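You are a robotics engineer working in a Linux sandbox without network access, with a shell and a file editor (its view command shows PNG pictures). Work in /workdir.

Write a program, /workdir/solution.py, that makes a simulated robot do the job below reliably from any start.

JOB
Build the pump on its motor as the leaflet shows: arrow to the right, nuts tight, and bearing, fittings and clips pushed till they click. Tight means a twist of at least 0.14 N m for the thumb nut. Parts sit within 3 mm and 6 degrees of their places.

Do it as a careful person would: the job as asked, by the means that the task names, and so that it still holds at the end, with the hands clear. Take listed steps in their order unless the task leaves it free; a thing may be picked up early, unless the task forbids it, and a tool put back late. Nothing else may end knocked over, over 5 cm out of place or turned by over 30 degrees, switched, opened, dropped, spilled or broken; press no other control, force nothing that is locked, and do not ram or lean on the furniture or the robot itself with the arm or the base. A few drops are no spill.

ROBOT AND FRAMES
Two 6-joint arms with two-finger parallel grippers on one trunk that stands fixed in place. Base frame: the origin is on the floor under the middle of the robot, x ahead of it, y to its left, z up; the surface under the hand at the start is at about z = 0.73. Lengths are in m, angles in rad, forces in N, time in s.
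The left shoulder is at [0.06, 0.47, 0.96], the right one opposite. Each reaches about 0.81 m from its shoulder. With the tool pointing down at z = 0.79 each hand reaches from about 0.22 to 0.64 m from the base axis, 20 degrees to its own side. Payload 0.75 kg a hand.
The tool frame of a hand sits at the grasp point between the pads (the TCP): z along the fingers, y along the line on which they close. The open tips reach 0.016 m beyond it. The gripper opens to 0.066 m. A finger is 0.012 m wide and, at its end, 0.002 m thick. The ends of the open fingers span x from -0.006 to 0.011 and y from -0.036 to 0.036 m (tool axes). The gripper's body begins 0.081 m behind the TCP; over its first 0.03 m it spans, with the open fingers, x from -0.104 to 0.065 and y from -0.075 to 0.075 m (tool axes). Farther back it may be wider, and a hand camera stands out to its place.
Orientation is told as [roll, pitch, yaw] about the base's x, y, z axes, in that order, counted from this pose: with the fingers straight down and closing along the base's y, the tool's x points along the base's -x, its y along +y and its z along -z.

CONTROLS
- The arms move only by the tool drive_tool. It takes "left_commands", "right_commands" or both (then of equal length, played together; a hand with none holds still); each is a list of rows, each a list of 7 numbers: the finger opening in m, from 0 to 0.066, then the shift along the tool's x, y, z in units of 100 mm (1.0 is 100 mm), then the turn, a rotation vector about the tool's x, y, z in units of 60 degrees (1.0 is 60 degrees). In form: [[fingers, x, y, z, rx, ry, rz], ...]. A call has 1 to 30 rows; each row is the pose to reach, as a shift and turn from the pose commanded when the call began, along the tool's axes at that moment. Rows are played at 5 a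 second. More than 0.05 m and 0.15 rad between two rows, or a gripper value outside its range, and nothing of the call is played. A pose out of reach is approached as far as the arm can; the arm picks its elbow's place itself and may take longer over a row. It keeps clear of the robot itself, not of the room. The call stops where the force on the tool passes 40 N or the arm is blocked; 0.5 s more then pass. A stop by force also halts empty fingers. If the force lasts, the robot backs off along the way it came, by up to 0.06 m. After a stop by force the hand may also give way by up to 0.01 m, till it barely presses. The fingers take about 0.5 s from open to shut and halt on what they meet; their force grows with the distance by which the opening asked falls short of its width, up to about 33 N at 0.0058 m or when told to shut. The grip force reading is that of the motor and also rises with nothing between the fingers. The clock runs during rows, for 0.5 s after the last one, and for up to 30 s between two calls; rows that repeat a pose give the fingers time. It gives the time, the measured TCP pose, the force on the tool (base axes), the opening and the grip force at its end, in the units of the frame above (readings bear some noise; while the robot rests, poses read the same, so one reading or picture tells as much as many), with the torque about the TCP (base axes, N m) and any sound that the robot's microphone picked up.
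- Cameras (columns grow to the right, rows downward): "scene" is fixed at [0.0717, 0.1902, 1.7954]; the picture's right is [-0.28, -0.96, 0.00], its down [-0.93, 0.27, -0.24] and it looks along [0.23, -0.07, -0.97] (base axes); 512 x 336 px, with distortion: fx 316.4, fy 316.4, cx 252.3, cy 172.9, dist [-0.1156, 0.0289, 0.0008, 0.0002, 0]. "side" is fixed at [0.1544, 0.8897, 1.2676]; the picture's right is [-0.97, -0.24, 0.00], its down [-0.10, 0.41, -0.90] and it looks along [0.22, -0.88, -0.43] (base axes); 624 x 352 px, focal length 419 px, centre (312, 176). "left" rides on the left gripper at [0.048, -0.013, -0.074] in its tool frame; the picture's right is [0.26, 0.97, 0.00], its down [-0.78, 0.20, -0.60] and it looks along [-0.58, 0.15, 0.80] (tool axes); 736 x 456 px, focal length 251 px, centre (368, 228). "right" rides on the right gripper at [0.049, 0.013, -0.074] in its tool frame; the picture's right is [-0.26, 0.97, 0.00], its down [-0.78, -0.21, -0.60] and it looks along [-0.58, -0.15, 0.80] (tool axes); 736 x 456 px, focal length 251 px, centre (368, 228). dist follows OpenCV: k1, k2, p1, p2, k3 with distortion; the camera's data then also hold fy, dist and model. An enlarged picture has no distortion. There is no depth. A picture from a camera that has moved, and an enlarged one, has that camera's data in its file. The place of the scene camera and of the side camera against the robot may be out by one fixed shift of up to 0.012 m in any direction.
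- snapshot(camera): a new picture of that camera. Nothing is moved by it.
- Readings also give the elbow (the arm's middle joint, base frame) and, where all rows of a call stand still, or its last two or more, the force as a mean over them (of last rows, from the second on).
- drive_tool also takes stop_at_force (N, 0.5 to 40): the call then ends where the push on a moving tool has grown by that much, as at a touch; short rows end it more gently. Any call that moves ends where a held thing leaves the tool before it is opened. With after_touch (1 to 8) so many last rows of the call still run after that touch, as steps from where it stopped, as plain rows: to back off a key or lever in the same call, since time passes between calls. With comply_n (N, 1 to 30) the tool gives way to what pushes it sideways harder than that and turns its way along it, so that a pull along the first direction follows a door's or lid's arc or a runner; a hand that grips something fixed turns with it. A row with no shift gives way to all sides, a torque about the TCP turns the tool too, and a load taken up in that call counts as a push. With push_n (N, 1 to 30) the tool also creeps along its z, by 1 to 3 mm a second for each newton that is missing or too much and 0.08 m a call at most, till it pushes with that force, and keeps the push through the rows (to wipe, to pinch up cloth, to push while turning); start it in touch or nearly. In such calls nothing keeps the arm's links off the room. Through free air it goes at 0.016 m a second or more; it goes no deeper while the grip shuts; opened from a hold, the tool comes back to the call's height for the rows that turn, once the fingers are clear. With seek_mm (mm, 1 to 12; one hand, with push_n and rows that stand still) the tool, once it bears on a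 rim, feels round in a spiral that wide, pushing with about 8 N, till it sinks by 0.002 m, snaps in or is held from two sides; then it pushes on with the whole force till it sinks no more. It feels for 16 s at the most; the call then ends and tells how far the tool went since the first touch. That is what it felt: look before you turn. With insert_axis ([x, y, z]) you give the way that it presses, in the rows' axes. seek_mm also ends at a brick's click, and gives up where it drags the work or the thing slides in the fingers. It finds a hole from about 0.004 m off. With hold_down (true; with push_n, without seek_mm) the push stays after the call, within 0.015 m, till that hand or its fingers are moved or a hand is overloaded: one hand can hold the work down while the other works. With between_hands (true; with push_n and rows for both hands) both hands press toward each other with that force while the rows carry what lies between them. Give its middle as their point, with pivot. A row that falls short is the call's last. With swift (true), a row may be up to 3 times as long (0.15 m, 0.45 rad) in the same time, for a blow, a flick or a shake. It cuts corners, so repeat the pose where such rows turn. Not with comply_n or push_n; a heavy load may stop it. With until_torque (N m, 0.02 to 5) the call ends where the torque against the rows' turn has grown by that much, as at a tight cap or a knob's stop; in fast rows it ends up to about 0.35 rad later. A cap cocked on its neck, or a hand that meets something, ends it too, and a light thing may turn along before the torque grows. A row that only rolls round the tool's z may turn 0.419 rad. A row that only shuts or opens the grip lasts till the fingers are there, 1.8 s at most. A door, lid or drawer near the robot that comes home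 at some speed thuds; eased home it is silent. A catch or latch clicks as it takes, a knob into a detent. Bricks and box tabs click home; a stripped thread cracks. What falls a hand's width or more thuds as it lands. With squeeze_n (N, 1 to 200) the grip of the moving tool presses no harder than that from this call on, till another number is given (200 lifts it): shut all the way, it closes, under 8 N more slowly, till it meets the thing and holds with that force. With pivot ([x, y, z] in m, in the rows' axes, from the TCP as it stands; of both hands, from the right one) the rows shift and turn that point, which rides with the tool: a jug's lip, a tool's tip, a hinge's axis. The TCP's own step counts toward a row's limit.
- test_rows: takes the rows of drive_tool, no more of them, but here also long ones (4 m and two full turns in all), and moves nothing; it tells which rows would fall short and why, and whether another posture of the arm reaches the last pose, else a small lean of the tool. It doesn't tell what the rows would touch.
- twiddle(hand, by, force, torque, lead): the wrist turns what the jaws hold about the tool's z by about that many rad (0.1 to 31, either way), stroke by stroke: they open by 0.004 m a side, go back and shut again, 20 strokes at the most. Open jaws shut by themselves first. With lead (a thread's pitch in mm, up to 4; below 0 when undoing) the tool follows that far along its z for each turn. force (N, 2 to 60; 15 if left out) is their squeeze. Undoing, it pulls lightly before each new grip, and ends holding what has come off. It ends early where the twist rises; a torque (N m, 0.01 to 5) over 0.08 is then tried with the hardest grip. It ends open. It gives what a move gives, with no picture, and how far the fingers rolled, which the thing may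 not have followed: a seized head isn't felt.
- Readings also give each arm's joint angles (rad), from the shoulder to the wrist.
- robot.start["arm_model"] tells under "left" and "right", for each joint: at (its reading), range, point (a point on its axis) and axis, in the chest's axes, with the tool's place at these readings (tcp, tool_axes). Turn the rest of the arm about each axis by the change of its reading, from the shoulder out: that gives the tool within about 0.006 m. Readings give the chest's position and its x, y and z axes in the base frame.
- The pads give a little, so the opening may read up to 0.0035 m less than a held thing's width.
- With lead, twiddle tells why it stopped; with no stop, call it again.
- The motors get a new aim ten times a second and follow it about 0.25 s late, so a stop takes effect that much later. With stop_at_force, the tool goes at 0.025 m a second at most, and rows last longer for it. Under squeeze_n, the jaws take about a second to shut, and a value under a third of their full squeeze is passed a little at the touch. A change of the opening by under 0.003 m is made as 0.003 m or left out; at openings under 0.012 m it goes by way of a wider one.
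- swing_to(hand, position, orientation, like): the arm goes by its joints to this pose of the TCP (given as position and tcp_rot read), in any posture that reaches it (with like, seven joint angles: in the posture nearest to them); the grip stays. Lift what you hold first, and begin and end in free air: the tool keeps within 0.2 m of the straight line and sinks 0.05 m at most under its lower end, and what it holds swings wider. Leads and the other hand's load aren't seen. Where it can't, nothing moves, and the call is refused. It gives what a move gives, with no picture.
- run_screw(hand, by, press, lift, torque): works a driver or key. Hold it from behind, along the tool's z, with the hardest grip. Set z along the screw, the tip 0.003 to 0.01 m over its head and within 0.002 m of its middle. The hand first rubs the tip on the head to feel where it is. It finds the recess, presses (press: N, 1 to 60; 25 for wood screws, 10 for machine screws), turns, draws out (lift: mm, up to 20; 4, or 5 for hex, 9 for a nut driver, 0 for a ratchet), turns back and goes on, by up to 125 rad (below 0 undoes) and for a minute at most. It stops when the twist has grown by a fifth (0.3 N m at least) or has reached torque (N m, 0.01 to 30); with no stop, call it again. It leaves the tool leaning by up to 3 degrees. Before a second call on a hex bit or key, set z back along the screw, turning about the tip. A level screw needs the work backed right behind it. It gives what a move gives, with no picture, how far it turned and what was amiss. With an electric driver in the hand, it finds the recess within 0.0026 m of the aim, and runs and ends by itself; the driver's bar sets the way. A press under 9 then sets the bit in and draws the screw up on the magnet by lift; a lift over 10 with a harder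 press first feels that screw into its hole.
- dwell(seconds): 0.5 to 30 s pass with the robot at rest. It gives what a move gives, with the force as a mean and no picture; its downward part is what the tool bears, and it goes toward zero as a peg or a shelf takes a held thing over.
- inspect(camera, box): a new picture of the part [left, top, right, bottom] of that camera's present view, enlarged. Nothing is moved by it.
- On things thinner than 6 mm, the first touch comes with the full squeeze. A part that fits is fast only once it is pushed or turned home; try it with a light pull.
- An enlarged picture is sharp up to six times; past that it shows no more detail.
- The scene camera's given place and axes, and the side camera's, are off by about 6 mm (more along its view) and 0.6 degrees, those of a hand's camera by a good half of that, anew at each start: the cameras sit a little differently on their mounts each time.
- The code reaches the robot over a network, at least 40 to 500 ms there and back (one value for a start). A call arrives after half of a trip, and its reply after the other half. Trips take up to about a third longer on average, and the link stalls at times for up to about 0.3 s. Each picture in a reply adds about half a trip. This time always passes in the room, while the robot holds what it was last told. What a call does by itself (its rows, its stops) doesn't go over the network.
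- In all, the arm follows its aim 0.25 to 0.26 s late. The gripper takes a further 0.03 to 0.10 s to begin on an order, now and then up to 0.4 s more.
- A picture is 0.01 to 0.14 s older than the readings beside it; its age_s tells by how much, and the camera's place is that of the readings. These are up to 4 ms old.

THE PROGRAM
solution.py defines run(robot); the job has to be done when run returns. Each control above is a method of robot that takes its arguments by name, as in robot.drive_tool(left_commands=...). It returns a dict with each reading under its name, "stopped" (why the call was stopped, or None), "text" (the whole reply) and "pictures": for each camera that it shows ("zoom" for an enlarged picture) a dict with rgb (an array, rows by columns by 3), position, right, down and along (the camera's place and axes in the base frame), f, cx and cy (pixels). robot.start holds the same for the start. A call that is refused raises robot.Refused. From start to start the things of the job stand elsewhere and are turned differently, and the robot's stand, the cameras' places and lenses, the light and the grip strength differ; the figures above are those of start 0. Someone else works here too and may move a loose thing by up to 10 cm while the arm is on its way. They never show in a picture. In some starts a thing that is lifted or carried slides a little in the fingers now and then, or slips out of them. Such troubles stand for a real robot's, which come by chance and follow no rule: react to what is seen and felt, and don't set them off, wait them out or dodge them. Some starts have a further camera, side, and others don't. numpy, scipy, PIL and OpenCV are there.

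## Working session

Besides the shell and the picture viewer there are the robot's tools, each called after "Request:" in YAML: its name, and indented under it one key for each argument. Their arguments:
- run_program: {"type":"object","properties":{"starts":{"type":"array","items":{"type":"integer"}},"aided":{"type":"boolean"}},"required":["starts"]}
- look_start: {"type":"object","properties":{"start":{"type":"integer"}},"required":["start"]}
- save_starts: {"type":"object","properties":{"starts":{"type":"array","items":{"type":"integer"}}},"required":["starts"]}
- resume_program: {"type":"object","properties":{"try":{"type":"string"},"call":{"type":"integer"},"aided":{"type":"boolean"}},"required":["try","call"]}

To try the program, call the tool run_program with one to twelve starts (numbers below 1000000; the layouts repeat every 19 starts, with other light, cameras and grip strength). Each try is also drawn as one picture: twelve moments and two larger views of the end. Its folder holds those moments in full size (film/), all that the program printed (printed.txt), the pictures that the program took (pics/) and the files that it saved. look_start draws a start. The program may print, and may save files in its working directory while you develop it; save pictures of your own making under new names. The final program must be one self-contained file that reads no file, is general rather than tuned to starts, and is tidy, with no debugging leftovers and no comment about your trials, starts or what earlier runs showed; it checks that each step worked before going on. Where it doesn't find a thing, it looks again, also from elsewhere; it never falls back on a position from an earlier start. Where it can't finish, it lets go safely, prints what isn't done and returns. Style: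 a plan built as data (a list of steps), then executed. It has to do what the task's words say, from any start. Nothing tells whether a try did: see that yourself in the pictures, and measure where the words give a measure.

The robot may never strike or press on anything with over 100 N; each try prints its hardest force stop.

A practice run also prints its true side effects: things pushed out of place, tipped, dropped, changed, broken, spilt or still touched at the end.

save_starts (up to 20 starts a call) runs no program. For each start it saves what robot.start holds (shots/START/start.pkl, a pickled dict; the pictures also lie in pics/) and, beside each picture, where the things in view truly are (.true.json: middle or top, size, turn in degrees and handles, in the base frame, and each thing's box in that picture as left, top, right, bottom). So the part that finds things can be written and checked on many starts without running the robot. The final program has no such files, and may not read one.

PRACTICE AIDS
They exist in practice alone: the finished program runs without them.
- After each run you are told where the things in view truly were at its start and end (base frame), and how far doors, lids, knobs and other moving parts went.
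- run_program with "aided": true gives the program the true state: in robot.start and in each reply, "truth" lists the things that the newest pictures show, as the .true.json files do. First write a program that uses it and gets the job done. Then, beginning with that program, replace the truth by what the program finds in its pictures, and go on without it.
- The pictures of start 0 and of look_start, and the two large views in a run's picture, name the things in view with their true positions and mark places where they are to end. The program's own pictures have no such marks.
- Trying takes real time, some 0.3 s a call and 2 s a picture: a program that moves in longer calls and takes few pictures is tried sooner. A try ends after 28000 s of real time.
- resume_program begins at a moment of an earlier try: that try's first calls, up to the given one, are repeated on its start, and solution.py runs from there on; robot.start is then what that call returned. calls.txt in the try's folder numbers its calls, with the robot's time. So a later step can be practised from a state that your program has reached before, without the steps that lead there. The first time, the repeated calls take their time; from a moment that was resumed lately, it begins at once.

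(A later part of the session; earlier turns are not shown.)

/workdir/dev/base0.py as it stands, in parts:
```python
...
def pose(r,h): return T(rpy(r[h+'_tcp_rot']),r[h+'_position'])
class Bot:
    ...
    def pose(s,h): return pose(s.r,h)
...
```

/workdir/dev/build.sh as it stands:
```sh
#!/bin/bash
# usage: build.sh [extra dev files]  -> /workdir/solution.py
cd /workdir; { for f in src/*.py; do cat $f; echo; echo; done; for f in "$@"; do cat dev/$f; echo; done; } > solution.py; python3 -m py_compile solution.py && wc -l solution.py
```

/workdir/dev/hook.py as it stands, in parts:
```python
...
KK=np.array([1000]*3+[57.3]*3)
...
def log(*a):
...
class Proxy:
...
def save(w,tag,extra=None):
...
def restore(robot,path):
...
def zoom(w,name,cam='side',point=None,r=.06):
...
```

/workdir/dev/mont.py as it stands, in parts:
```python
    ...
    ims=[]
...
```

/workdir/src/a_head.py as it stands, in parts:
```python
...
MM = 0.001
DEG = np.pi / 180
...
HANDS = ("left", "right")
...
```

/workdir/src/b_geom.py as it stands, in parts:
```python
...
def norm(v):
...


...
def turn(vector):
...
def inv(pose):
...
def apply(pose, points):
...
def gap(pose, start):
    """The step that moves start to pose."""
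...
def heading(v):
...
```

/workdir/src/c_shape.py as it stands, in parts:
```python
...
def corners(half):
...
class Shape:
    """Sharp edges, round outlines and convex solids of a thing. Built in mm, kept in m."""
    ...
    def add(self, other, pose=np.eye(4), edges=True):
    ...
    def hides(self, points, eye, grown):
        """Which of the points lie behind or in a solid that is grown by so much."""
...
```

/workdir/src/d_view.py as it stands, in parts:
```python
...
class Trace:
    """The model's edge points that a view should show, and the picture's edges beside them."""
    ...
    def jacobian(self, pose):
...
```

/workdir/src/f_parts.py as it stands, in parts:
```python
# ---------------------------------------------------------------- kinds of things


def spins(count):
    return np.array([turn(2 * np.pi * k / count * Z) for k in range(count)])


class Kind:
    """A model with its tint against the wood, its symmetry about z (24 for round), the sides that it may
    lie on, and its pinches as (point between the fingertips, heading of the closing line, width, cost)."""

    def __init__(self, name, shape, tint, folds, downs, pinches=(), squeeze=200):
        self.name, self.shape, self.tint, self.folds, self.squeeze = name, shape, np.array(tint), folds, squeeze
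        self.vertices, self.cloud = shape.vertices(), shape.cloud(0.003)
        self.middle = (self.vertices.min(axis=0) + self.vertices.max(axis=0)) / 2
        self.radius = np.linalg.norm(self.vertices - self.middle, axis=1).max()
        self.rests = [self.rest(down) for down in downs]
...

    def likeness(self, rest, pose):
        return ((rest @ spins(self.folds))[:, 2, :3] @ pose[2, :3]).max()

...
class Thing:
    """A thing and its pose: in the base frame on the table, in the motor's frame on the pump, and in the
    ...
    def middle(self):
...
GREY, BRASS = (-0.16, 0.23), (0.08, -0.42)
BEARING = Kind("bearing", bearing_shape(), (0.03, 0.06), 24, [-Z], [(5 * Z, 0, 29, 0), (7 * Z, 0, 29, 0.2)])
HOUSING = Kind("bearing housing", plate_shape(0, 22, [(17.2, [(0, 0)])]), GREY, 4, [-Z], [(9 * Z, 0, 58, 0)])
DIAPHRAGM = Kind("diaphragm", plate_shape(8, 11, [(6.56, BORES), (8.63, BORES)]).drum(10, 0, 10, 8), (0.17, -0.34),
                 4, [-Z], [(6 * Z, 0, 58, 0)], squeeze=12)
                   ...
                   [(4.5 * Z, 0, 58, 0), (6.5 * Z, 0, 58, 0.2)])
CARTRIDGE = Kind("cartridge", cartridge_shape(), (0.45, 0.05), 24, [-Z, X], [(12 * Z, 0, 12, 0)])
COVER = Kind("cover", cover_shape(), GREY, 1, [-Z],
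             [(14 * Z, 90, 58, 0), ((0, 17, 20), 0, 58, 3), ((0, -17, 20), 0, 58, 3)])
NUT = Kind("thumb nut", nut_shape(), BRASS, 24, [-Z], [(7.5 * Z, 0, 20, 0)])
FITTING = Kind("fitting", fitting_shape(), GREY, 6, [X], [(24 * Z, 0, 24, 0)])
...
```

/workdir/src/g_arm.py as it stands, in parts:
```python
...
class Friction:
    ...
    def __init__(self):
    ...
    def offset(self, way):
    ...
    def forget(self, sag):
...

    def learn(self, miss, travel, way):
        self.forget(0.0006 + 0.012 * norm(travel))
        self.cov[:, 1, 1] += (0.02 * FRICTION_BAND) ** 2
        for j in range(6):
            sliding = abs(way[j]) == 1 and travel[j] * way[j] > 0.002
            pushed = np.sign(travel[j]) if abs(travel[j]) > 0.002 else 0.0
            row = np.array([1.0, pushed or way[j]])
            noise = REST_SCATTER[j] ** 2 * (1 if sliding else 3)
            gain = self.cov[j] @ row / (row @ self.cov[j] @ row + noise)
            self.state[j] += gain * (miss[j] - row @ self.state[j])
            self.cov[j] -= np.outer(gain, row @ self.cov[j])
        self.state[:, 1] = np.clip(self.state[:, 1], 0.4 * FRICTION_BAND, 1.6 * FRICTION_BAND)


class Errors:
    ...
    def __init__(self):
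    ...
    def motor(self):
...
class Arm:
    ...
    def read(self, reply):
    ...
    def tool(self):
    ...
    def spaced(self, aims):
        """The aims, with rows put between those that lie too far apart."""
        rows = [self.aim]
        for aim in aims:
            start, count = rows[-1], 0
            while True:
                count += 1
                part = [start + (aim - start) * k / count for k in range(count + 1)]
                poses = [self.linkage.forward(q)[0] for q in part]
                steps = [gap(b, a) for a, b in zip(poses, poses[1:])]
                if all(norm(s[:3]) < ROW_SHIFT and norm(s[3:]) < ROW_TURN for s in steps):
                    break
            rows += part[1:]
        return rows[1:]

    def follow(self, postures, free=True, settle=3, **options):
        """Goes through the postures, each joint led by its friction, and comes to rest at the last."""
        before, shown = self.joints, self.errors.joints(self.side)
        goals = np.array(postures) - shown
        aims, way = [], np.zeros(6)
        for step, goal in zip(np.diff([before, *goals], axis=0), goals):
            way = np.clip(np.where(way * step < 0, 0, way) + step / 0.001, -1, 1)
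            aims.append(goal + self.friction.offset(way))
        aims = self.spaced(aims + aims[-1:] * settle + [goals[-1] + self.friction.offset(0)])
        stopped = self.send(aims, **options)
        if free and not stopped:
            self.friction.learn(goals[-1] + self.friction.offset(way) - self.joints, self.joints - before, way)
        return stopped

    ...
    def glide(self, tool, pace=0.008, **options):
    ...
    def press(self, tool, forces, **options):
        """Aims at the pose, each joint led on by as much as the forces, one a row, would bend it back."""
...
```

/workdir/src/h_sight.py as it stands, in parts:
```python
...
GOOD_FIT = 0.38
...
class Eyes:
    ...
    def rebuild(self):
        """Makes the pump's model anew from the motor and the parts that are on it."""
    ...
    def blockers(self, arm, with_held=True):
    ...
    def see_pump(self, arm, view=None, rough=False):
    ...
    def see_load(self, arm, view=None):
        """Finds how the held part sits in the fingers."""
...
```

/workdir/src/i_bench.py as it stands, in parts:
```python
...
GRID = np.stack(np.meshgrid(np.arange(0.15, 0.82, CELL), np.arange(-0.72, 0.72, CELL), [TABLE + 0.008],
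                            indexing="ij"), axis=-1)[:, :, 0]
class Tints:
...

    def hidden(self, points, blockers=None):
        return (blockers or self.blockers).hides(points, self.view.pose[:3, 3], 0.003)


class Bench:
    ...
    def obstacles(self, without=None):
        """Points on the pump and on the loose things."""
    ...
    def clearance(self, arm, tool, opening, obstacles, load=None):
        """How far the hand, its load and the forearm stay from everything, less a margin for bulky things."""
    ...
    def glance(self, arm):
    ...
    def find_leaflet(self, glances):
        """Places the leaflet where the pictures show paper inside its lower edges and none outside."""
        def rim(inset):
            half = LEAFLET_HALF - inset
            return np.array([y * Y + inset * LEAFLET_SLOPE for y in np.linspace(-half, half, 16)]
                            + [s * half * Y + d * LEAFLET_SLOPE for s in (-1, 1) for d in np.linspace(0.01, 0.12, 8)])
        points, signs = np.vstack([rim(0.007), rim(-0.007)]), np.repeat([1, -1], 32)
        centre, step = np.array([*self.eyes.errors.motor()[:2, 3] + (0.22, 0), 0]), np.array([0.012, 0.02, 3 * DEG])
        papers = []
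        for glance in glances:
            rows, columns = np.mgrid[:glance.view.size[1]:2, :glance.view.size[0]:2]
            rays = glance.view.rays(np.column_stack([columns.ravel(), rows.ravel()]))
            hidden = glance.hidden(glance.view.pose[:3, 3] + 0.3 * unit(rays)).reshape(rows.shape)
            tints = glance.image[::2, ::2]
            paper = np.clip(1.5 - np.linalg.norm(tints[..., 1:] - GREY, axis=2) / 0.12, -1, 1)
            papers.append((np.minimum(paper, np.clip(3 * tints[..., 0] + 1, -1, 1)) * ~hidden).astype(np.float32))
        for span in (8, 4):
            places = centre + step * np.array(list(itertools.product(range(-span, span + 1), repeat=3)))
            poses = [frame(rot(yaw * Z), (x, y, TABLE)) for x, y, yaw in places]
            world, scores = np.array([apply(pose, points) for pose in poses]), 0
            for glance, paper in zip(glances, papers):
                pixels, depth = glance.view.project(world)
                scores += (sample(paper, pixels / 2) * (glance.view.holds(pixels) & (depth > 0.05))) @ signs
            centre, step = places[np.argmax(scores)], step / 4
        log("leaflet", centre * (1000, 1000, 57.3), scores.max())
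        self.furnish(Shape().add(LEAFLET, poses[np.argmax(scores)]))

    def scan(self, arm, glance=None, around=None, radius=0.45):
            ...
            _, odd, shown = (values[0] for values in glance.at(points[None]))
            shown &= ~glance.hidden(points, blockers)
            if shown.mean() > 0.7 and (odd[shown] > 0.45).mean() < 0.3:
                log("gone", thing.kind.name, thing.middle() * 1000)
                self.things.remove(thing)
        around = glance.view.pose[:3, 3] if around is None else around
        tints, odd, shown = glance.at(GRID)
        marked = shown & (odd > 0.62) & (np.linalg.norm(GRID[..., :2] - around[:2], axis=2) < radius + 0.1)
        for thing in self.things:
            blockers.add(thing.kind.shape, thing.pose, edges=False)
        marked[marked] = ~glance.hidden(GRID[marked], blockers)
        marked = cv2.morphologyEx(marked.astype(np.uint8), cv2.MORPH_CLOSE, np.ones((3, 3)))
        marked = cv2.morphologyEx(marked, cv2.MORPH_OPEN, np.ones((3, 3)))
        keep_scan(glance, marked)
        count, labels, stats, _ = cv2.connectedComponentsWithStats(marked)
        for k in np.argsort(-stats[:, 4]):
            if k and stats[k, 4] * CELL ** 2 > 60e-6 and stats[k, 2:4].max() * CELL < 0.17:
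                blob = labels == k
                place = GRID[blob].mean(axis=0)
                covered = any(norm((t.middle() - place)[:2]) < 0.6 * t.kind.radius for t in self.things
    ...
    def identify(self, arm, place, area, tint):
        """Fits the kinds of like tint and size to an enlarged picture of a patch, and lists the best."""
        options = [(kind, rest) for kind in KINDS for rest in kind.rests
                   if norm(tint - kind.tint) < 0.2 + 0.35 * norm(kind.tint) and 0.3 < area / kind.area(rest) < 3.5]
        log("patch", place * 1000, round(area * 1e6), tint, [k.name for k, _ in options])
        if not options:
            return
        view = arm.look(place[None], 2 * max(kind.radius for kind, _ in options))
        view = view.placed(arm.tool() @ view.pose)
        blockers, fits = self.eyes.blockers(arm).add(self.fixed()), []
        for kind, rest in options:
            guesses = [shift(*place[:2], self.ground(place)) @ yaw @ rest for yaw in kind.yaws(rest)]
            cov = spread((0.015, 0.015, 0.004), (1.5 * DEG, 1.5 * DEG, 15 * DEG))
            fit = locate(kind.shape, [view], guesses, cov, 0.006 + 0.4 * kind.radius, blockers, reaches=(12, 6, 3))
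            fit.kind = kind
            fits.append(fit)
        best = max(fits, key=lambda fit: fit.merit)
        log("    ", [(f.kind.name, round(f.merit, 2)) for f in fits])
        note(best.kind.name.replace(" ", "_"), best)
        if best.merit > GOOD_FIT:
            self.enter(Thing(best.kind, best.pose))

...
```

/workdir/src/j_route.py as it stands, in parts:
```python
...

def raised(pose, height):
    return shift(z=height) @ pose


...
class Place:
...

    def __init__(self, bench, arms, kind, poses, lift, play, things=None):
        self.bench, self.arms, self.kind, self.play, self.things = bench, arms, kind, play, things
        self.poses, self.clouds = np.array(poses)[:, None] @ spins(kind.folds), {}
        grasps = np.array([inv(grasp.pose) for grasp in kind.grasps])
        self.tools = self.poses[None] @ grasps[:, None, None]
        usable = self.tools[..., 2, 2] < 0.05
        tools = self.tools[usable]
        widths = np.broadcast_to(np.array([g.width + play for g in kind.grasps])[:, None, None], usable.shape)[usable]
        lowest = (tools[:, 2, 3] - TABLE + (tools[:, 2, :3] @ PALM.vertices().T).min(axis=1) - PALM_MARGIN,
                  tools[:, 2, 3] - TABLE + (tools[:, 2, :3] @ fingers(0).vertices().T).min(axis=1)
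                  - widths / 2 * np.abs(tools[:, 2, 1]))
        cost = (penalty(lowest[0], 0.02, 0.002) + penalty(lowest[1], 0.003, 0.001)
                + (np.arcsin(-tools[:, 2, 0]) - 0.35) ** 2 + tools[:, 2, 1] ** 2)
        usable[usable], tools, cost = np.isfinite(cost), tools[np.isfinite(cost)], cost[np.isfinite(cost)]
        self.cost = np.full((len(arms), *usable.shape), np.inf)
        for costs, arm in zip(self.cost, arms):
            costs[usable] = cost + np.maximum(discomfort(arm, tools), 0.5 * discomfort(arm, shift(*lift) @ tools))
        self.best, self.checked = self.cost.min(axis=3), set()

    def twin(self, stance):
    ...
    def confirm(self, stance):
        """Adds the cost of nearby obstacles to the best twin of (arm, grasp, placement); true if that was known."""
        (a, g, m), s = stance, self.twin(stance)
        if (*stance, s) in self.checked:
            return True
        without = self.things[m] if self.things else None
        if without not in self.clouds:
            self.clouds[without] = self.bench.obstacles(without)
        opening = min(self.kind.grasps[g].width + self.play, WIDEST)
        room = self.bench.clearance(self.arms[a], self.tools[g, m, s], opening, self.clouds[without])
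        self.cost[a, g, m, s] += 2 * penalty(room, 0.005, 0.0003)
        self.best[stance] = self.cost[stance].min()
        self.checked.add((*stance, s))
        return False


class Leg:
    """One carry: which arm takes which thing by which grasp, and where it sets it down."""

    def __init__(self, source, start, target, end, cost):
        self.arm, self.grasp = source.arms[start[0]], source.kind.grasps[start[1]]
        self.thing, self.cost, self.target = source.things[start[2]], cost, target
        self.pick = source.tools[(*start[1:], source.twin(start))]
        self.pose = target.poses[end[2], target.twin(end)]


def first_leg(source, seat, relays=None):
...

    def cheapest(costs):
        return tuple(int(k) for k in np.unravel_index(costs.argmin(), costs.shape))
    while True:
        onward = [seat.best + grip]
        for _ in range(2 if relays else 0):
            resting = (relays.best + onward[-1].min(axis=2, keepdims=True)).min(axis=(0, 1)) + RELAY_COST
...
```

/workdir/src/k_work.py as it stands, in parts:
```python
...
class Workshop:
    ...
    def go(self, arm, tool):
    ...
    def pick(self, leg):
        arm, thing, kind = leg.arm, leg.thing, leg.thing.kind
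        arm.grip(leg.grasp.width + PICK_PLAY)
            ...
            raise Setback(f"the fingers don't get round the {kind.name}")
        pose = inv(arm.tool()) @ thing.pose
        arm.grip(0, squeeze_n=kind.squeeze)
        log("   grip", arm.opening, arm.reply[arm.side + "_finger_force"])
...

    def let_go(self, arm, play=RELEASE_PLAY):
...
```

View /workdir/dev/m.png

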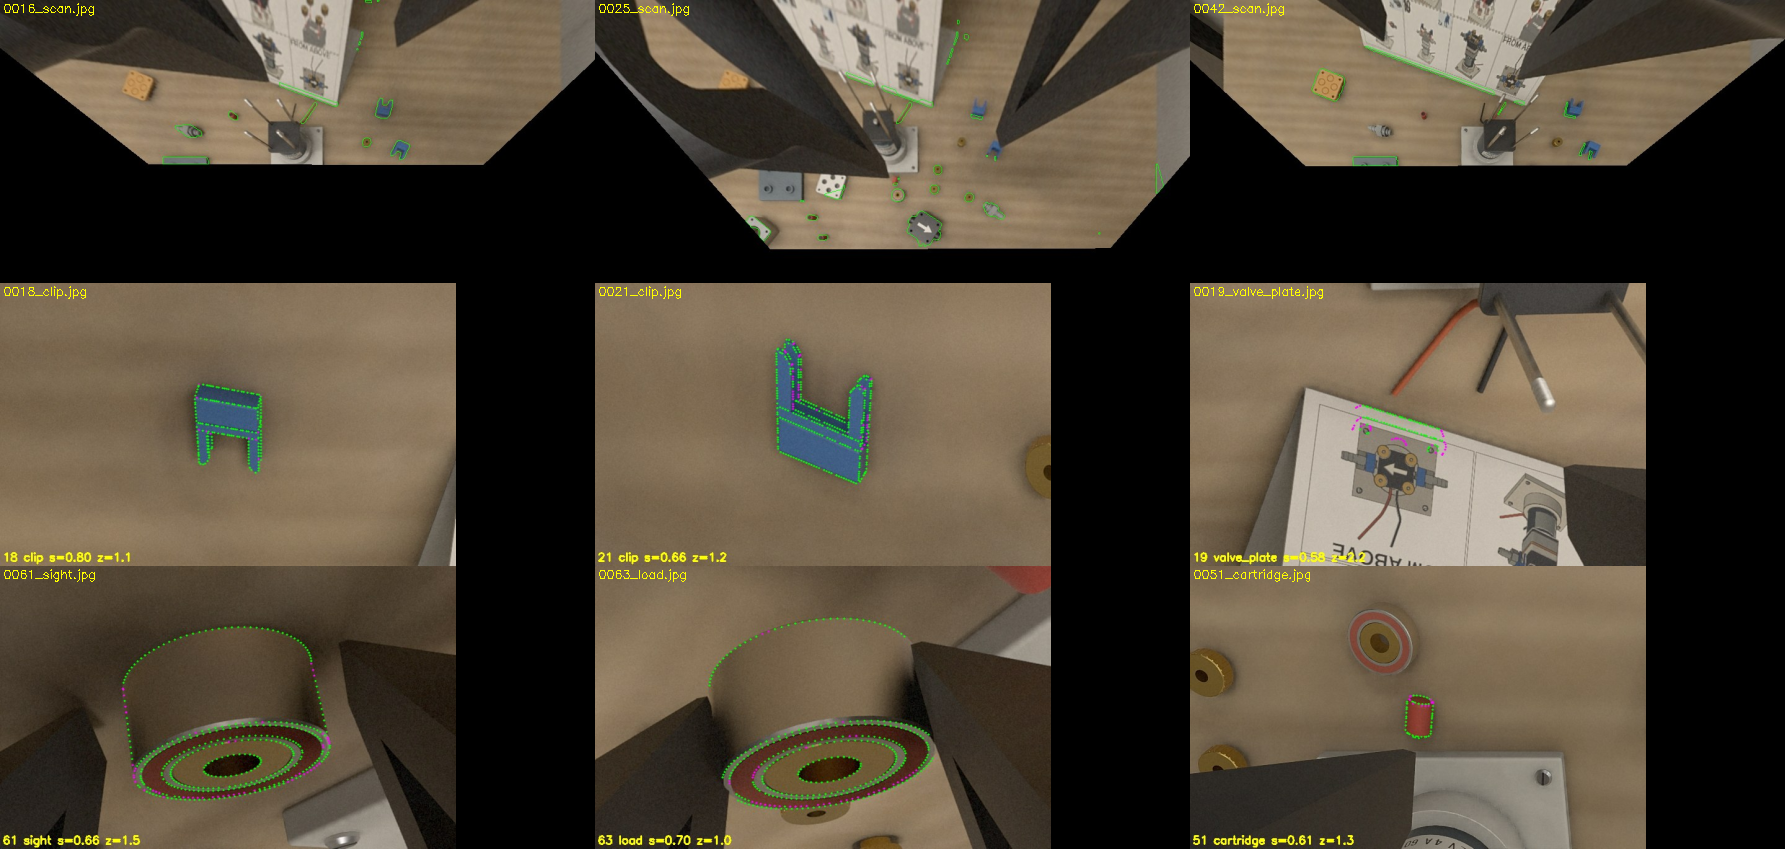

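```bash
cd /workdir && python3 - <<'EOF'
p='src/i_bench.py'; s=open(p).read()
s=s.replace('''        points, signs = np.vstack([rim(0.007), rim(-0.007)]), np.repeat([1, -1], 32)
        centre, step = np.array([*self.eyes.errors.motor()[:2, 3] + (0.22, 0), 0]), np.array([0.012, 0.02, 3 * DEG])
        papers = []
''','''        centre, step = np.array([*self.eyes.errors.motor()[:2, 3] + (0.21, 0), 0]), np.array([0.012, 0.02, 4 * DEG])
        papers, signs = [], np.repeat([1, -1], 32)
''')
s=s.replace('''        for span in (8, 4):
''','''        for span, inset in ((9, 0.009), (5, 0.003)):
            points = np.vstack([rim(inset), rim(-inset)])
''')
s=s.replace('''    def hidden(self, points, blockers=None):
        return (blockers or self.blockers).hides(points, self.view.pose[:3, 3], 0.003)
''','''    def hidden(self, points, blockers=None, grown=0.003):
        return (blockers or self.blockers).hides(points, self.view.pose[:3, 3], grown)
''')
s=s.replace('''        for thing in self.things:
            blockers.add(thing.kind.shape, thing.pose, edges=False)
        marked[marked] = ~glance.hidden(GRID[marked], blockers)
''','''        known = Shape().add(self.furniture)
        for thing in self.things:
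            known.add(thing.kind.shape, thing.pose, edges=False)
        marked[marked] = ~glance.hidden(GRID[marked], blockers)
        marked[marked] = ~glance.hidden(GRID[marked], known, 0.007)
''')
s=s.replace('''            fit.kind = kind
''','''            whole = Trace(kind.shape, fit.pose, view, border=-400)
            fit.kind, fit.merit = kind, fit.merit * min(1, 0.25 + fit.count / max(len(whole.points), 1))
''')
s=s.replace("if best.merit > GOOD_FIT:","if best.merit > 0.42:")
open(p,'w').write(s)
p='src/j_route.py'; s=open(p).read()
s=s.replace("np.arcsin(-tools[:, 2, 0])","np.arctan2(-tools[:, 2, 0], -tools[:, 2, 2])")
open(p,'w').write(s)
p='src/g_arm.py'; s=open(p).read()
s=s.replace('''        if free and not stopped:
''','''        trace_move(self, goals[-1], before, way)
        if free and not stopped:
''')
open(p,'w').write(s)
EOF
cat >> dev/hook.py <<'EOF'
VERBOSE=[False]
def trace_move(arm,goal,before,way):
    if VERBOSE[0]:
        J=arm.linkage.jacobian(arm.joints); f=lambda v:' '.join(f'{x:6.1f}' for x in v*1000)
        log('   want',f(goal-before),'| over',f(arm.joints-goal),'| mm',f(J[:3]@(arm.joints-goal)),'| sag',f(arm.friction.state[:,0]),'| band',f(arm.friction.state[:,1]))
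EOF
cat > dev/x_t.py <<'EOF'
def run(robot):
    w,(side,pose)=restore(Proxy(robot),'/workdir/runs/015_start0/state_bearing_held.pkl'); arm=w.arms[HANDS.index(side)]; VERBOSE[0]=True
    w.bench.things=[t for t in w.bench.things if t.middle()[0]<.6 or t.kind is DIAPHRAGM]
    seat=inv(w.errors.motor())@pose
    def goal(h): return raised(w.errors.motor()@seat@inv(arm.held.pose),h)
    def look(h):
        v=arm.look(np.vstack([apply(w.errors.motor(),[(x*MM,y*MM,z) for x,y in corners(29) for z in(.085,.12)]),apply(arm.tool()@arm.held.pose,BEARING.vertices)]),.005)
        w.eyes.see_load(arm,v); w.eyes.see_pump(arm,v)
        log('ERR',gap(inv(w.errors.motor())@arm.tool()@arm.held.pose,raised(seat,h))*KK)
    w.go(arm,goal(.09)); look(.09)
    arm.glide(goal(.09)); look(.09)
    for h in(.05,.02,.02,.02,.02,.02,.026,.02,.026,.02,.026,.02):
        arm.glide(goal(h)); look(h)
    save(w,'hover',(side,seat))
EOF
dev/build.sh hook.py x_t.py
```

```text
1606 solution.py
```

Request:
resume_program:
  try: "015_start0"
  call: 111

```text
start 0: the program ran to its end; ended at 259 s after 29 calls; force stops 0; side effects: quad cam is still touched; picture: runs/016_start0/film.png
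truly, at the start (base frame, m): bearing housing middle [0.259, 0.318, 0.741], turned -129.0 degrees; pump diaphragm middle [0.614, 0.382, 0.735], turned 68.0 degrees; valve plate middle [0.376, 0.145, 0.736], turned -18.0 degrees; valve cartridge middle [0.248, 0.166, 0.739], turned -177.0 degrees; valve cartridge middle [0.295, 0.192, 0.739], turned 119.0 degrees; valve cartridge middle [0.541, 0.153, 0.739], turned 93.0 degrees; valve cartridge middle [0.386, -0.007, 0.736], turned -105.0 degrees; pump cover middle [0.27, -0.081, 0.745], turned -123.0 degrees; drive bearing middle [0.349, -0.015, 0.737], turned 174.0 degrees; thumb nut middle [0.363, -0.102, 0.737], turned 104.0 degrees; thumb nut middle [0.344, -0.186, 0.737], turned 27.0 degrees; thumb nut middle [0.477, -0.168, 0.737], turned -171.0 degrees; thumb nut middle [0.41, -0.11, 0.737], turned 145.0 degrees; port fitting middle [0.505, 0.257, 0.742], turned 76.0 degrees; port clip middle [0.561, -0.21, 0.737], turned 168.0 degrees; port fitting middle [0.311, -0.244, 0.742], turned 54.0 degrees
truly, at the end (base frame, m): bearing housing middle [0.259, 0.318, 0.741], turned -129.0 degrees; pump diaphragm middle [0.614, 0.382, 0.735], turned 68.0 degrees; valve plate middle [0.376, 0.145, 0.736], turned -18.0 degrees; valve cartridge middle [0.248, 0.166, 0.739], turned -177.0 degrees; valve cartridge middle [0.295, 0.192, 0.739], turned 119.0 degrees; valve cartridge middle [0.541, 0.153, 0.739], turned 93.0 degrees; valve cartridge middle [0.386, -0.007, 0.736], turned -105.0 degrees; pump cover middle [0.27, -0.081, 0.745], turned -123.0 degrees; drive bearing middle [0.47, 0.001, 0.863], turned -45.0 degrees; thumb nut middle [0.363, -0.102, 0.737], turned 104.0 degrees; thumb nut middle [0.344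, -0.186, 0.737], turned 27.0 degrees; thumb nut middle [0.477, -0.168, 0.737], turned -171.0 degrees; thumb nut middle [0.41, -0.11, 0.737], turned 145.0 degrees; port fitting middle [0.505, 0.257, 0.742], turned 76.0 degrees; port clip middle [0.561, -0.21, 0.737], turned 168.0 degrees; port fitting middle [0.311, -0.244, 0.742], turned 54.0 degrees
```

```bash
cd /workdir && cat runs/016*/out.txt | grep -v 'load\|sight' | cut -c1-240
```

```text
[113 126s]    want -545.0 -399.1  253.4 1197.2 -471.6 -3334.0 | over   -3.0  -14.9   16.6    1.8   -3.4    4.0 | mm   -0.6   -2.8    3.3 | sag    0.5  -21.2   24.5    2.1  -11.3    5.4 | band    4.4    9.1    3.6    2.0    2.7    4.8
[114 126s] ERR [-0.45 -2.23  2.57 -0.16  0.5  -0.58]
[115 129s]    want    2.6    7.8   -4.7    1.8   -5.5  -14.0 | over    1.4   20.2    4.7   -3.8    0.5    2.0 | mm   -1.9   -1.1  -14.2 | sag    3.6   11.6    8.0    0.3   -7.9    1.4 | band    4.4    9.1    3.6    2.0    2.7    4.9
[116 130s] ERR [ -1.42  -1.64 -13.23  -1.07   0.84  -0.02]
[117 133s]    want   -1.0   23.0   57.4   42.8  -81.4  -74.7 | over    1.0   -3.0  -13.4    4.2   -2.6    6.7 | mm    2.4    3.2    7.1 | sag    2.8   -2.7    6.5    2.4   -8.1    0.4 | band    4.2    7.1    3.9    1.9    2.7    4.9
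[118 134s] ERR [ 2.59  3.65  7.28  0.67 -0.57 -0.35]
[119 137s]    want   -2.0   43.1   45.0   30.3  -52.4  -62.4 | over  -10.0  -17.1   -7.0   17.7  -13.6    8.4 | mm    8.9    0.5   15.1 | sag    2.3   -0.9   15.1    0.1   -6.8   -3.1 | band    4.2    7.2    4.3    1.8    2.7    4.9
[120 138s] ERR [ 8.96  1.99 15.21  1.87 -0.65 -1.71]
[121 141s]    want    9.6   16.4    7.7  -19.6   12.0   -7.9 | over   -8.6  -13.4  -10.7   17.6  -11.0    7.9 | mm    8.3    1.4   14.0 | sag    9.6    9.3   19.4   -8.6   -0.3   -7.1 | band    3.9    7.5    4.4    1.8    2.7    4.9
[122 142s] ERR [ 9.19  2.33 14.45  1.79 -0.64 -1.6 ]
[123 144s]    want    9.3   12.6   12.9  -17.7    9.4   -8.4 | over   -9.3  -12.6  -10.9   19.7  -12.4    8.4 | mm    8.8    1.4   13.9 | sag   11.9   14.7   23.8  -14.9    1.5   -8.2 | band    4.5    7.7    3.1    2.3    3.0    4.9
[124 145s] ERR [ 9.64  2.36 13.96  1.84 -0.65 -1.75]
[125 148s]    want    9.6   12.0   11.9  -19.0   12.5   -8.6 | over   -9.6  -12.0  -11.9   17.0  -12.5    8.6 | mm    9.2    1.1   13.6 | sag   14.0   16.5   28.0  -17.7    4.1   -9.4 | band    5.0    7.8    3.5    2.2    2.9    4.9
[126 149s] ERR [ 9.69  2.24 13.92  1.82 -0.92 -1.7 ]
[127 151s]    want    8.9   14.0    8.2  -17.8   16.9   -5.4 | over   -8.9  -12.0  -14.2   13.8  -11.9    8.4 | mm    9.4    1.4   14.1 | sag   16.1   18.3   29.6  -22.5    5.9  -10.6 | band    5.3    7.9    3.6    2.6    3.2    4.9
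[128 152s] ERR [ 9.64  2.43 13.84  1.65 -0.74 -1.55]
[129 155s]    want    8.8    1.7   11.3  -19.9   19.4    0.4 | over   -8.8   -3.7   -9.3   16.9  -21.4    4.6 | mm    9.5    1.0    7.9 | sag   18.1   22.6   33.6  -25.9    9.7  -13.7 | band    5.6    8.2    2.4    2.8    3.8    3.9
[130 155s] ERR [ 9.52  2.12  7.74  1.51 -0.66 -1.76]
[131 158s]    want    8.3   11.4   15.1  -10.6    9.7  -16.3 | over   -8.3  -11.4  -15.1   10.6  -10.7   11.3 | mm    9.1    1.3   13.7 | sag   20.0   26.9   36.8  -29.7   12.8  -14.7 | band    5.8    5.9    2.8    3.0    3.4    3.6
[132 159s] ERR [ 9.7   2.31 13.8   1.56 -0.93 -1.58]
[133 161s]    want    7.9    3.2    9.2  -17.0   22.5   -0.1 | over   -7.9   -1.2  -12.2   13.0  -17.5    4.1 | mm    8.9    1.1    6.9 | sag   21.8   28.4   38.7  -30.6   14.0  -18.0 | band    6.0    6.2    3.0    3.1    3.5    4.0
[134 162s] ERR [ 9.52  2.11  7.6   1.38 -0.76 -1.53]
[135 164s]    want    8.0    9.9   18.5   -7.1    6.6  -15.5 | over   -8.0  -11.9  -17.5    9.1  -10.6    9.5 | mm    9.5    1.6   14.7 | sag   23.6   28.8   41.9  -33.7   18.7  -19.0 | band    6.1    6.3    2.2    3.2    4.1    3.6
[136 165s] ERR [ 9.75  2.37 14.    1.48 -0.96 -1.39]
[137 168s]    want    7.9    1.8   13.3  -14.4   18.5   -0.2 | over   -5.9   -1.8  -13.3   12.4  -18.5    2.2 | mm    8.4    2.1    7.6 | sag   25.4   33.5   44.5  -35.1   20.6  -21.4 | band    6.2    4.0    2.5    3.0    3.8    4.0
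[138 169s] ERR [ 9.53  2.36  7.77  1.36 -0.98 -1.39]
[139 171s]    want    7.0   10.5   18.4   -5.3    8.1  -13.4 | over   -7.0  -10.5  -16.4    7.3  -11.1    8.4 | mm    9.0    1.6   13.3 | sag   28.0   33.7   46.6  -38.0   22.5  -22.2 | band    6.3    4.1    2.8    3.1    4.0    3.7
[140 172s] ERR [ 9.91  2.46 13.85  1.55 -1.3  -1.32]
[140 172s] SAVED hover call 140 clock None
```

```bash
cd /workdir/runs/016_start0/ && ls fits | tail -4; ls film | tail -4; python3 ../../dev/mont.py ../../dev/m.png 2 1 1 fits/0006* fits/0028* $(ls film/* | tail -2)
```

```text
0025_load.jpg
0026_sight.jpg
0027_load.jpg
0028_sight.jpg
08_170s.png
09_189s.png
10_229s.png
11_259s.png
```

View /workdir/dev/m.png

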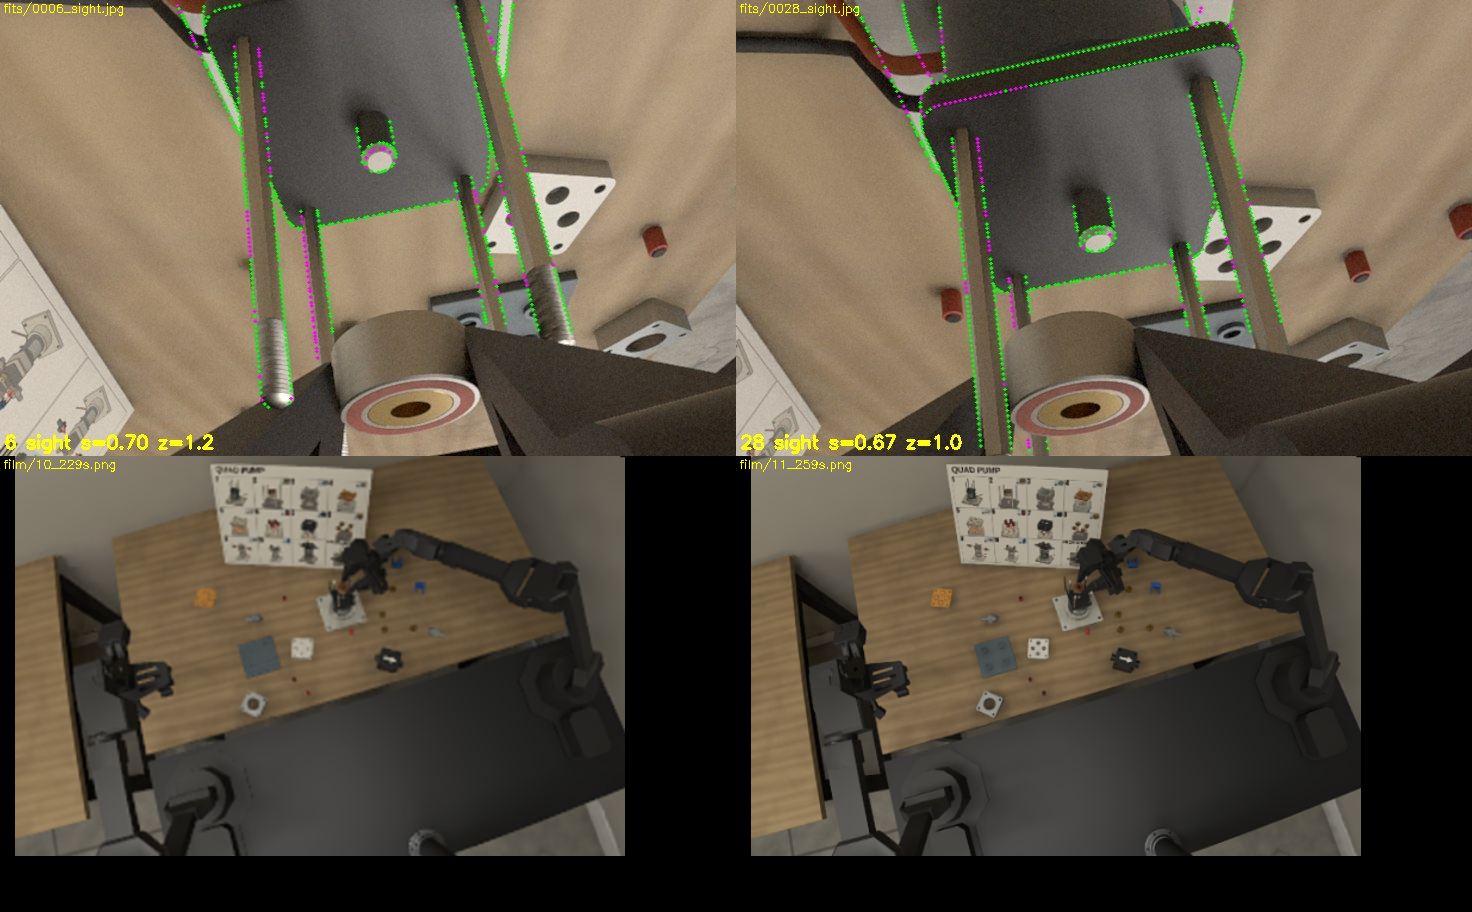

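```bash
cd /workdir && python3 - <<'EOF'
p='src/g_arm.py'; s=open(p).read()
s=s.replace('''    def learn(self, miss, travel, way):
        self.forget(0.0006 + 0.012 * norm(travel))
''','''    def learn(self, miss, travel, way, distance):
        """Takes in a rest: `travel` is how far each joint has gone since it last turned round."""
        self.forget(0.0006 + 0.012 * distance)
''')
s=s.replace('''        aims, way = [], np.zeros(6)
        for step, goal in zip(np.diff([before, *goals], axis=0), goals):
            way''','''        aims, way, turned = [], np.zeros(6), before
        for step, goal in zip(np.diff([before, *goals], axis=0), goals):
            turned = np.where(way * step < 0, goal - step, turned)
            way''')
s=s.replace("self.friction.learn(goals[-1] + self.friction.offset(way) - self.joints, self.joints - before, way)",
"self.friction.learn(goals[-1] + self.friction.offset(way) - self.joints, self.joints - turned, way,\n                                norm(self.joints - before))")
open(p,'w').write(s)
p='src/f_parts.py'; s=open(p).read()
s=s.replace('''    def likeness(self''','''    def twin(self, pose, like):
        """The pose, turned within the kind's symmetry to be as near as can be to another."""
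        relative = pose[:3, :3].T @ like[:3, :3]
        angle = np.arctan2(relative[1, 0] - relative[0, 1], relative[0, 0] + relative[1, 1])
        pitch = 2 * np.pi / self.folds
        return pose @ turn((angle if self.folds == ROUND else round(angle / pitch) * pitch) * Z)

    def likeness(self''')
s=s.replace("def spins(count):","ROUND = 24\n\n\ndef spins(count):").replace("kinds of things\n\n\nROUND","kinds of things\n\nROUND").replace(" (24 for round)","")
s=s.replace("0.06), 24,","0.06), ROUND,").replace("0.05), 24,","0.05), ROUND,").replace("BRASS, 24,","BRASS, ROUND,")
open(p,'w').write(s)
p='src/j_route.py'; s=open(p).read()
s=s.replace('''    def __init__(self, bench, arms, kind, poses, lift, play, things=None):
        self.bench, self.arms, self.kind, self.play, self.things = bench, arms, kind, play, things
        self.poses, self.clouds = np.array(poses)[:, None] @ spins(kind.folds), {}
        grasps = np.array([inv(grasp.pose) for grasp in kind.grasps])
        self.tools = self.poses[None] @ grasps[:, None, None]
''','''    def __init__(self, bench, arms, kind, poses, lift, play, things=None, grasps=None):
        self.bench, self.arms, self.grasps, self.play, self.things = bench, arms, grasps or kind.grasps, play, things
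        self.poses, self.clouds = np.array(poses)[:, None] @ spins(kind.folds), {}
        self.tools = self.poses[None] @ np.array([inv(grasp.pose) for grasp in self.grasps])[:, None, None]
''')
s=s.replace("for g in kind.grasps])","for g in self.grasps])").replace("self.kind.grasps[g]","self.grasps[g]").replace("source.kind.grasps","source.grasps")
s=s.replace('''class Leg:''','''    def best_pose(self):
        """The part's pose at the cheapest stance of all, or None."""
        while np.isfinite(self.best.min()):
            stance = cheapest(self.best)
            if self.confirm(stance):
                return self.poses[stance[2], self.twin(stance)]
        return None


class Leg:''').replace("        return False\n\n\n    def best_pose","        return False\n\n    def best_pose")
s=s.replace('''
    def cheapest(costs):
        return tuple(int(k) for k in np.unravel_index(costs.argmin(), costs.shape))
    while True:''','''    while True:''')
s=s.replace('''def raised(pose''','''def cheapest(costs):
    return tuple(int(k) for k in np.unravel_index(costs.argmin(), costs.shape))


def raised(pose''')
open(p,'w').write(s)
p='src/k_work.py'; s=open(p).read()
s=s.replace("        pose = inv(arm.tool()) @ thing.pose\n","        pose = kind.twin(inv(arm.tool()) @ thing.pose, leg.grasp.pose)\n")
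open(p,'w').write(s)
EOF
cat > dev/x_t.py <<'EOF'
def run(robot):
    w,(side,pose)=restore(Proxy(robot),'/workdir/runs/015_start0/state_bearing_held.pkl'); arm=w.arms[HANDS.index(side)]; VERBOSE[0]=True
    w.bench.things=[t for t in w.bench.things if t.middle()[0]<.6 or t.kind is DIAPHRAGM]
    g=min(BEARING.grasps,key=lambda g:abs(g.lean/DEG-37.5)); arm.held.pose=BEARING.twin(arm.held.pose,g.pose)
    seat=inv(w.errors.motor())@pose
    def goal(h): return raised(w.errors.motor()@seat@inv(arm.held.pose),h)
    log([w.bench.clearance(arm,goal(h),.029,w.bench.obstacles())*1000 for h in(0,.01,.02,.04,.06)], heading(goal(0)[:3,1])/DEG)
    def look(h):
        v=arm.look(np.vstack([apply(w.errors.motor(),[(x*MM,y*MM,z) for x,y in corners(29) for z in(.085,.12)]),apply(arm.tool()@arm.held.pose,BEARING.vertices)]),.005)
        w.eyes.see_load(arm,v); w.eyes.see_pump(arm,v)
        log('ERR',gap(inv(w.errors.motor())@arm.tool()@arm.held.pose,raised(seat,h))*KK)
    w.go(arm,goal(.09)); look(.09)
    for h in(.09,.09,.09,.09,.096,.09,.096,.09,.05,.02,.02,.02,.026,.02,.026,.02):
        arm.glide(goal(h)); look(h)
    save(w,'hover',(side,seat))
EOF
dev/build.sh hook.py x_t.py
```

```text
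1627 solution.py
```

Request:
resume_program:
  try: "015_start0"
  call: 111

```text
start 0: the program ran to its end; ended at 261 s after 35 calls; force stops 0; side effects: quad cam is still touched; picture: runs/017_start0/film.png
truly, at the start (base frame, m): bearing housing middle [0.259, 0.318, 0.741], turned -129.0 degrees; pump diaphragm middle [0.614, 0.382, 0.735], turned 68.0 degrees; valve plate middle [0.376, 0.145, 0.736], turned -18.0 degrees; valve cartridge middle [0.248, 0.166, 0.739], turned -177.0 degrees; valve cartridge middle [0.295, 0.192, 0.739], turned 119.0 degrees; valve cartridge middle [0.541, 0.153, 0.739], turned 93.0 degrees; valve cartridge middle [0.386, -0.007, 0.736], turned -105.0 degrees; pump cover middle [0.27, -0.081, 0.745], turned -123.0 degrees; drive bearing middle [0.349, -0.015, 0.737], turned 174.0 degrees; thumb nut middle [0.363, -0.102, 0.737], turned 104.0 degrees; thumb nut middle [0.344, -0.186, 0.737], turned 27.0 degrees; thumb nut middle [0.477, -0.168, 0.737], turned -171.0 degrees; thumb nut middle [0.41, -0.11, 0.737], turned 145.0 degrees; port fitting middle [0.505, 0.257, 0.742], turned 76.0 degrees; port clip middle [0.561, -0.21, 0.737], turned 168.0 degrees; port fitting middle [0.311, -0.244, 0.742], turned 54.0 degrees
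truly, at the end (base frame, m): bearing housing middle [0.259, 0.318, 0.741], turned -129.0 degrees; pump diaphragm middle [0.614, 0.382, 0.735], turned 68.0 degrees; valve plate middle [0.376, 0.145, 0.736], turned -18.0 degrees; valve cartridge middle [0.248, 0.166, 0.739], turned -177.0 degrees; valve cartridge middle [0.295, 0.192, 0.739], turned 119.0 degrees; valve cartridge middle [0.541, 0.153, 0.739], turned 93.0 degrees; valve cartridge middle [0.386, -0.007, 0.736], turned -105.0 degrees; pump cover middle [0.27, -0.081, 0.745], turned -123.0 degrees; drive bearing middle [0.46, 0.0, 0.851], turned -95.0 degrees; thumb nut middle [0.363, -0.102, 0.737], turned 104.0 degrees; thumb nut middle [0.344, -0.186, 0.737], turned 27.0 degrees; thumb nut middle [0.41, -0.11, 0.737], turned 145.0 degrees; port fitting middle [0.505, 0.257, 0.742], turned 76.0 degrees; port clip middle [0.561, -0.21, 0.737], turned 168.0 degrees; port fitting middle [0.311, -0.244, 0.742], turned 54.0 degrees; leaflet middle [0.731, 0.069, 0.863], turned -110.0 degrees
```

```bash
cd /workdir && cat runs/017*/out.txt | grep -v 'load\|sight' | cut -c10-240 | sed 's/  */ /g'
```

```text
[2.708208813870086, 4.795440951828174, 4.775531399329426, 4.697543775445576, 8.963377525861103] 134.9861219696077
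 want -342.0 -591.4 593.1 475.7 -975.2 -1948.9 | over -1.0 -14.6 18.9 0.3 -2.8 5.9 | mm -2.2 -3.5 1.5 | sag 0.5 -21.2 24.5 2.1 -11.3 5.4 | band 4.4 9.1 3.6 2.0 2.7 4.8
 ERR [-1.75 -3.63 1.14 0.07 0.36 -0.38]
 want 2.3 12.7 -16.0 -3.4 0.2 -4.2 | over -1.3 1.3 4.0 -3.6 -2.2 3.2 | mm 0.4 -1.3 -2.1 | sag 1.5 -6.7 5.8 1.7 -8.5 -0.5 | band 4.4 9.1 3.6 2.0 2.7 4.8
 ERR [ 0.21 -0.6 -1.45 -0.1 -0.01 -0.05]
 want 0.5 -1.3 -2.4 2.5 2.5 -1.9 | over -0.5 1.3 2.4 -3.5 -2.5 2.9 | mm 0.3 -0.6 -1.4 | sag 2.0 -7.5 3.7 3.6 -7.1 -1.4 | band 4.5 9.1 4.0 2.0 2.7 5.0
 ERR [ 0.31 -0.53 -1.32 -0.04 -0.01 -0.06]
 want 0.7 -1.2 -2.4 1.7 3.2 -1.5 | over 1.3 0.2 2.4 5.3 -3.2 -1.5 | mm -1.1 0.8 -0.8 | sag 2.1 -7.8 3.3 4.2 -6.5 -2.0 | band 4.5 9.3 4.1 2.0 2.7 5.1
 ERR [-1. 0.25 -1.28 0.11 0.26 -0.01]
 want -0.2 -0.7 -2.4 -6.3 2.0 2.0 | over 0.2 0.7 2.4 4.3 4.0 -2.0 | mm -1.2 -0.7 -2.0 | sag 1.5 -7.8 2.9 2.3 -5.9 -1.4 | band 4.4 9.3 4.2 1.9 2.8 5.0
 ERR [-0.96 -0.7 -1.41 -0.12 0.31 -0. ]
 want 0.5 -7.0 -11.7 -2.6 13.8 -0.2 | over -0.5 7.0 4.7 7.6 0.2 -8.8 | mm -1.3 -0.8 -6.2 | sag 1.5 -8.0 2.5 1.1 -7.4 -1.2 | band 4.4 9.3 4.2 1.9 2.6 5.1
 ERR [-1.7 -0.8 -6.36 -0.48 0.56 0.24]
 want 0.4 -0.4 5.3 -11.1 -16.9 12.4 | over -0.4 -1.6 -5.3 9.1 -1.1 -8.4 | mm 0.4 1.7 3.2 | sag 1.6 -9.3 0.7 -0.1 -7.5 0.6 | band 4.4 9.7 4.4 1.8 2.6 4.8
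 ERR [ 0.14 1.46 2.09 0.26 -0.09 0.21]
 want 0.0 -6.5 -4.7 -4.1 16.1 4.3 | over -0.0 6.5 3.7 -2.9 -2.1 5.7 | mm -0.3 -0.8 -5.2 | sag 1.7 -7.8 1.6 -2.6 -7.2 3.2 | band 4.4 9.4 4.7 1.9 2.6 5.3
 ERR [-0.16 -0.4 -4.09 -0.13 0.33 -0.17]
 want 0.6 1.0 7.7 -4.1 -14.0 0.4 | over -0.6 -1.0 -2.7 -0.9 0.0 -0.4 | mm 0.8 0.2 1.7 | sag 1.7 -9.0 1.0 -1.9 -6.6 1.7 | band 4.4 9.6 4.8 1.9 2.6 5.1
 ERR [ 1.21 0.47 1.9 0.15 -0.31 0. ]
 want 0.5 53.9 54.3 -17.7 -102.1 23.3 | over -0.5 -1.9 -2.3 -3.3 -0.9 -2.3 | mm 1.0 0.4 2.2 | sag 1.9 -8.8 2.1 -1.7 -6.6 1.7 | band 4.4 9.7 5.0 1.9 2.7 5.1
 ERR [ 0.37 0.34 1.8 -0.09 -0.31 0.17]
 want -0.9 49.6 27.9 -15.3 -74.7 22.9 | over 0.9 -2.6 0.1 7.3 3.7 -3.9 | mm -1.0 0.4 1.1 | sag 2.1 -7.7 3.4 -0.3 -6.3 2.7 | band 4.4 9.8 5.1 1.9 2.6 5.1
 ERR [-0.45 0.45 1.63 0.09 -0.11 0.04]
 want -1.3 3.3 -1.1 2.2 0.1 -2.3 | over 1.3 0.7 3.1 4.8 4.9 -7.7 | mm -2.0 -0.7 -2.2 | sag 1.7 -6.2 3.4 -3.4 -7.8 4.4 | band 4.4 9.9 5.1 1.9 2.7 5.2
 ERR [-2.59 -1.38 -2.22 -0.61 0.33 0.26]
 want -1.9 0.7 -3.9 -2.4 -8.4 5.9 | over 1.9 -0.7 -0.1 -1.6 -7.6 6.1 | mm -0.1 1.8 1.4 | sag 1.2 -6.5 0.9 -5.0 -8.9 7.1 | band 4.5 9.9 5.1 1.8 2.5 4.6
 ERR [-0.35 1.69 0.9 0.39 -0.11 -0.1 ]
 want -2.2 -9.8 -4.5 6.9 20.5 -12.4 | over 2.2 7.8 -0.5 7.1 0.5 -1.6 | mm -1.9 0.7 -4.7 | sag 0.6 -6.4 0.9 -4.6 -6.4 5.4 | band 4.5 9.9 5.0 1.7 2.4 4.4
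 ERR [-2.24 0.45 -5.09 -0.15 0.48 -0.05]
 want -2.6 2.5 2.8 -8.0 -12.5 2.1 | over 2.6 -2.5 1.2 -8.0 2.5 6.9 | mm -1.0 0.2 0.8 | sag -0.0 -9.8 1.1 -6.6 -6.6 5.9 | band 4.6 11.1 5.0 1.6 2.4 4.3
 ERR [-0.4 0.32 1.17 -0.14 -0.07 0.11]
 want -1.5 -8.4 -2.4 7.1 9.5 -5.4 | over -0.5 6.4 -6.6 -0.1 2.5 3.4 | mm 0.9 0.5 -1.7 | sag -0.8 -9.4 0.7 -4.5 -7.3 4.1 | band 4.6 11.2 4.9 1.4 2.5 4.0
 ERR [ 0.13 1.1 -2.11 0.22 0.28 -0.17]
 want 0.3 3.7 8.4 -12.3 -12.0 5.9 | over -0.3 -1.7 -1.4 0.3 0.0 -1.9 | mm 0.5 0.4 1.6 | sag -0.5 -11.7 2.8 -4.5 -7.9 3.2 | band 4.6 11.9 4.5 1.4 2.4 4.2
 ERR [ 0.96 0.61 2.09 0.02 -0.25 0.09]
 SAVED hover call 146 clock None
```

```bash
cd /workdir && cat > dev/x_t.py <<'EOF'
def run(robot):
    w,(side,seat)=restore(Proxy(robot),'/workdir/runs/017_start0/state_hover.pkl'); arm=w.arms[HANDS.index(side)]
    def goal(h): return raised(w.errors.motor()@seat@inv(arm.held.pose),h)
    def look(h):
        F=arm.force; 
        v=arm.look(np.vstack([apply(w.errors.motor(),[(x*MM,y*MM,z) for x,y in corners(29) for z in(.085,.12)]),apply(arm.tool()@arm.held.pose,BEARING.vertices)]),.005)
        w.eyes.see_load(arm,v); w.eyes.see_pump(arm,v)
        log('ERR',gap(inv(w.errors.motor())@arm.tool()@arm.held.pose,seat)*KK,'F',F,'held',gap(arm.held.pose,h0)*KK,arm.opening)
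    h0=arm.held.pose
    arm.glide(goal(.014)); look(0)
    for h,f in((.009,2),(.005,3),(0,4),(0,8),(0,12),(0,16),(0,20),(0,25),(0,30)):
        arm.press(goal(h),[-Z*f*k for k in(.7,1,1,1,1)]); log(h,f,arm.reply['text'][-330:].replace('\n',' | ') if f in(2,) else [l for l in arm.reply['text'].split('\n') if ':' not in l or 'sound' in l or 'click' in l]); look(0)
    log(list(arm.reply))
    arm.press(goal(0),[-Z*f for f in(20,10,0,0)]); look(0); zoom(w,'b',r=.05)
    w.eyes.built['bearing']=Thing(BEARING,inv(w.errors.motor())@w.let_go(arm).pose); w.eyes.rebuild()
    arm.glide(raised(arm.tool(),.09)); w.eyes.see_pump(arm); zoom(w,'b',r=.05)
    save(w,'bearing')
EOF
dev/build.sh hook.py x_t.py
```

```text
1629 solution.py
```

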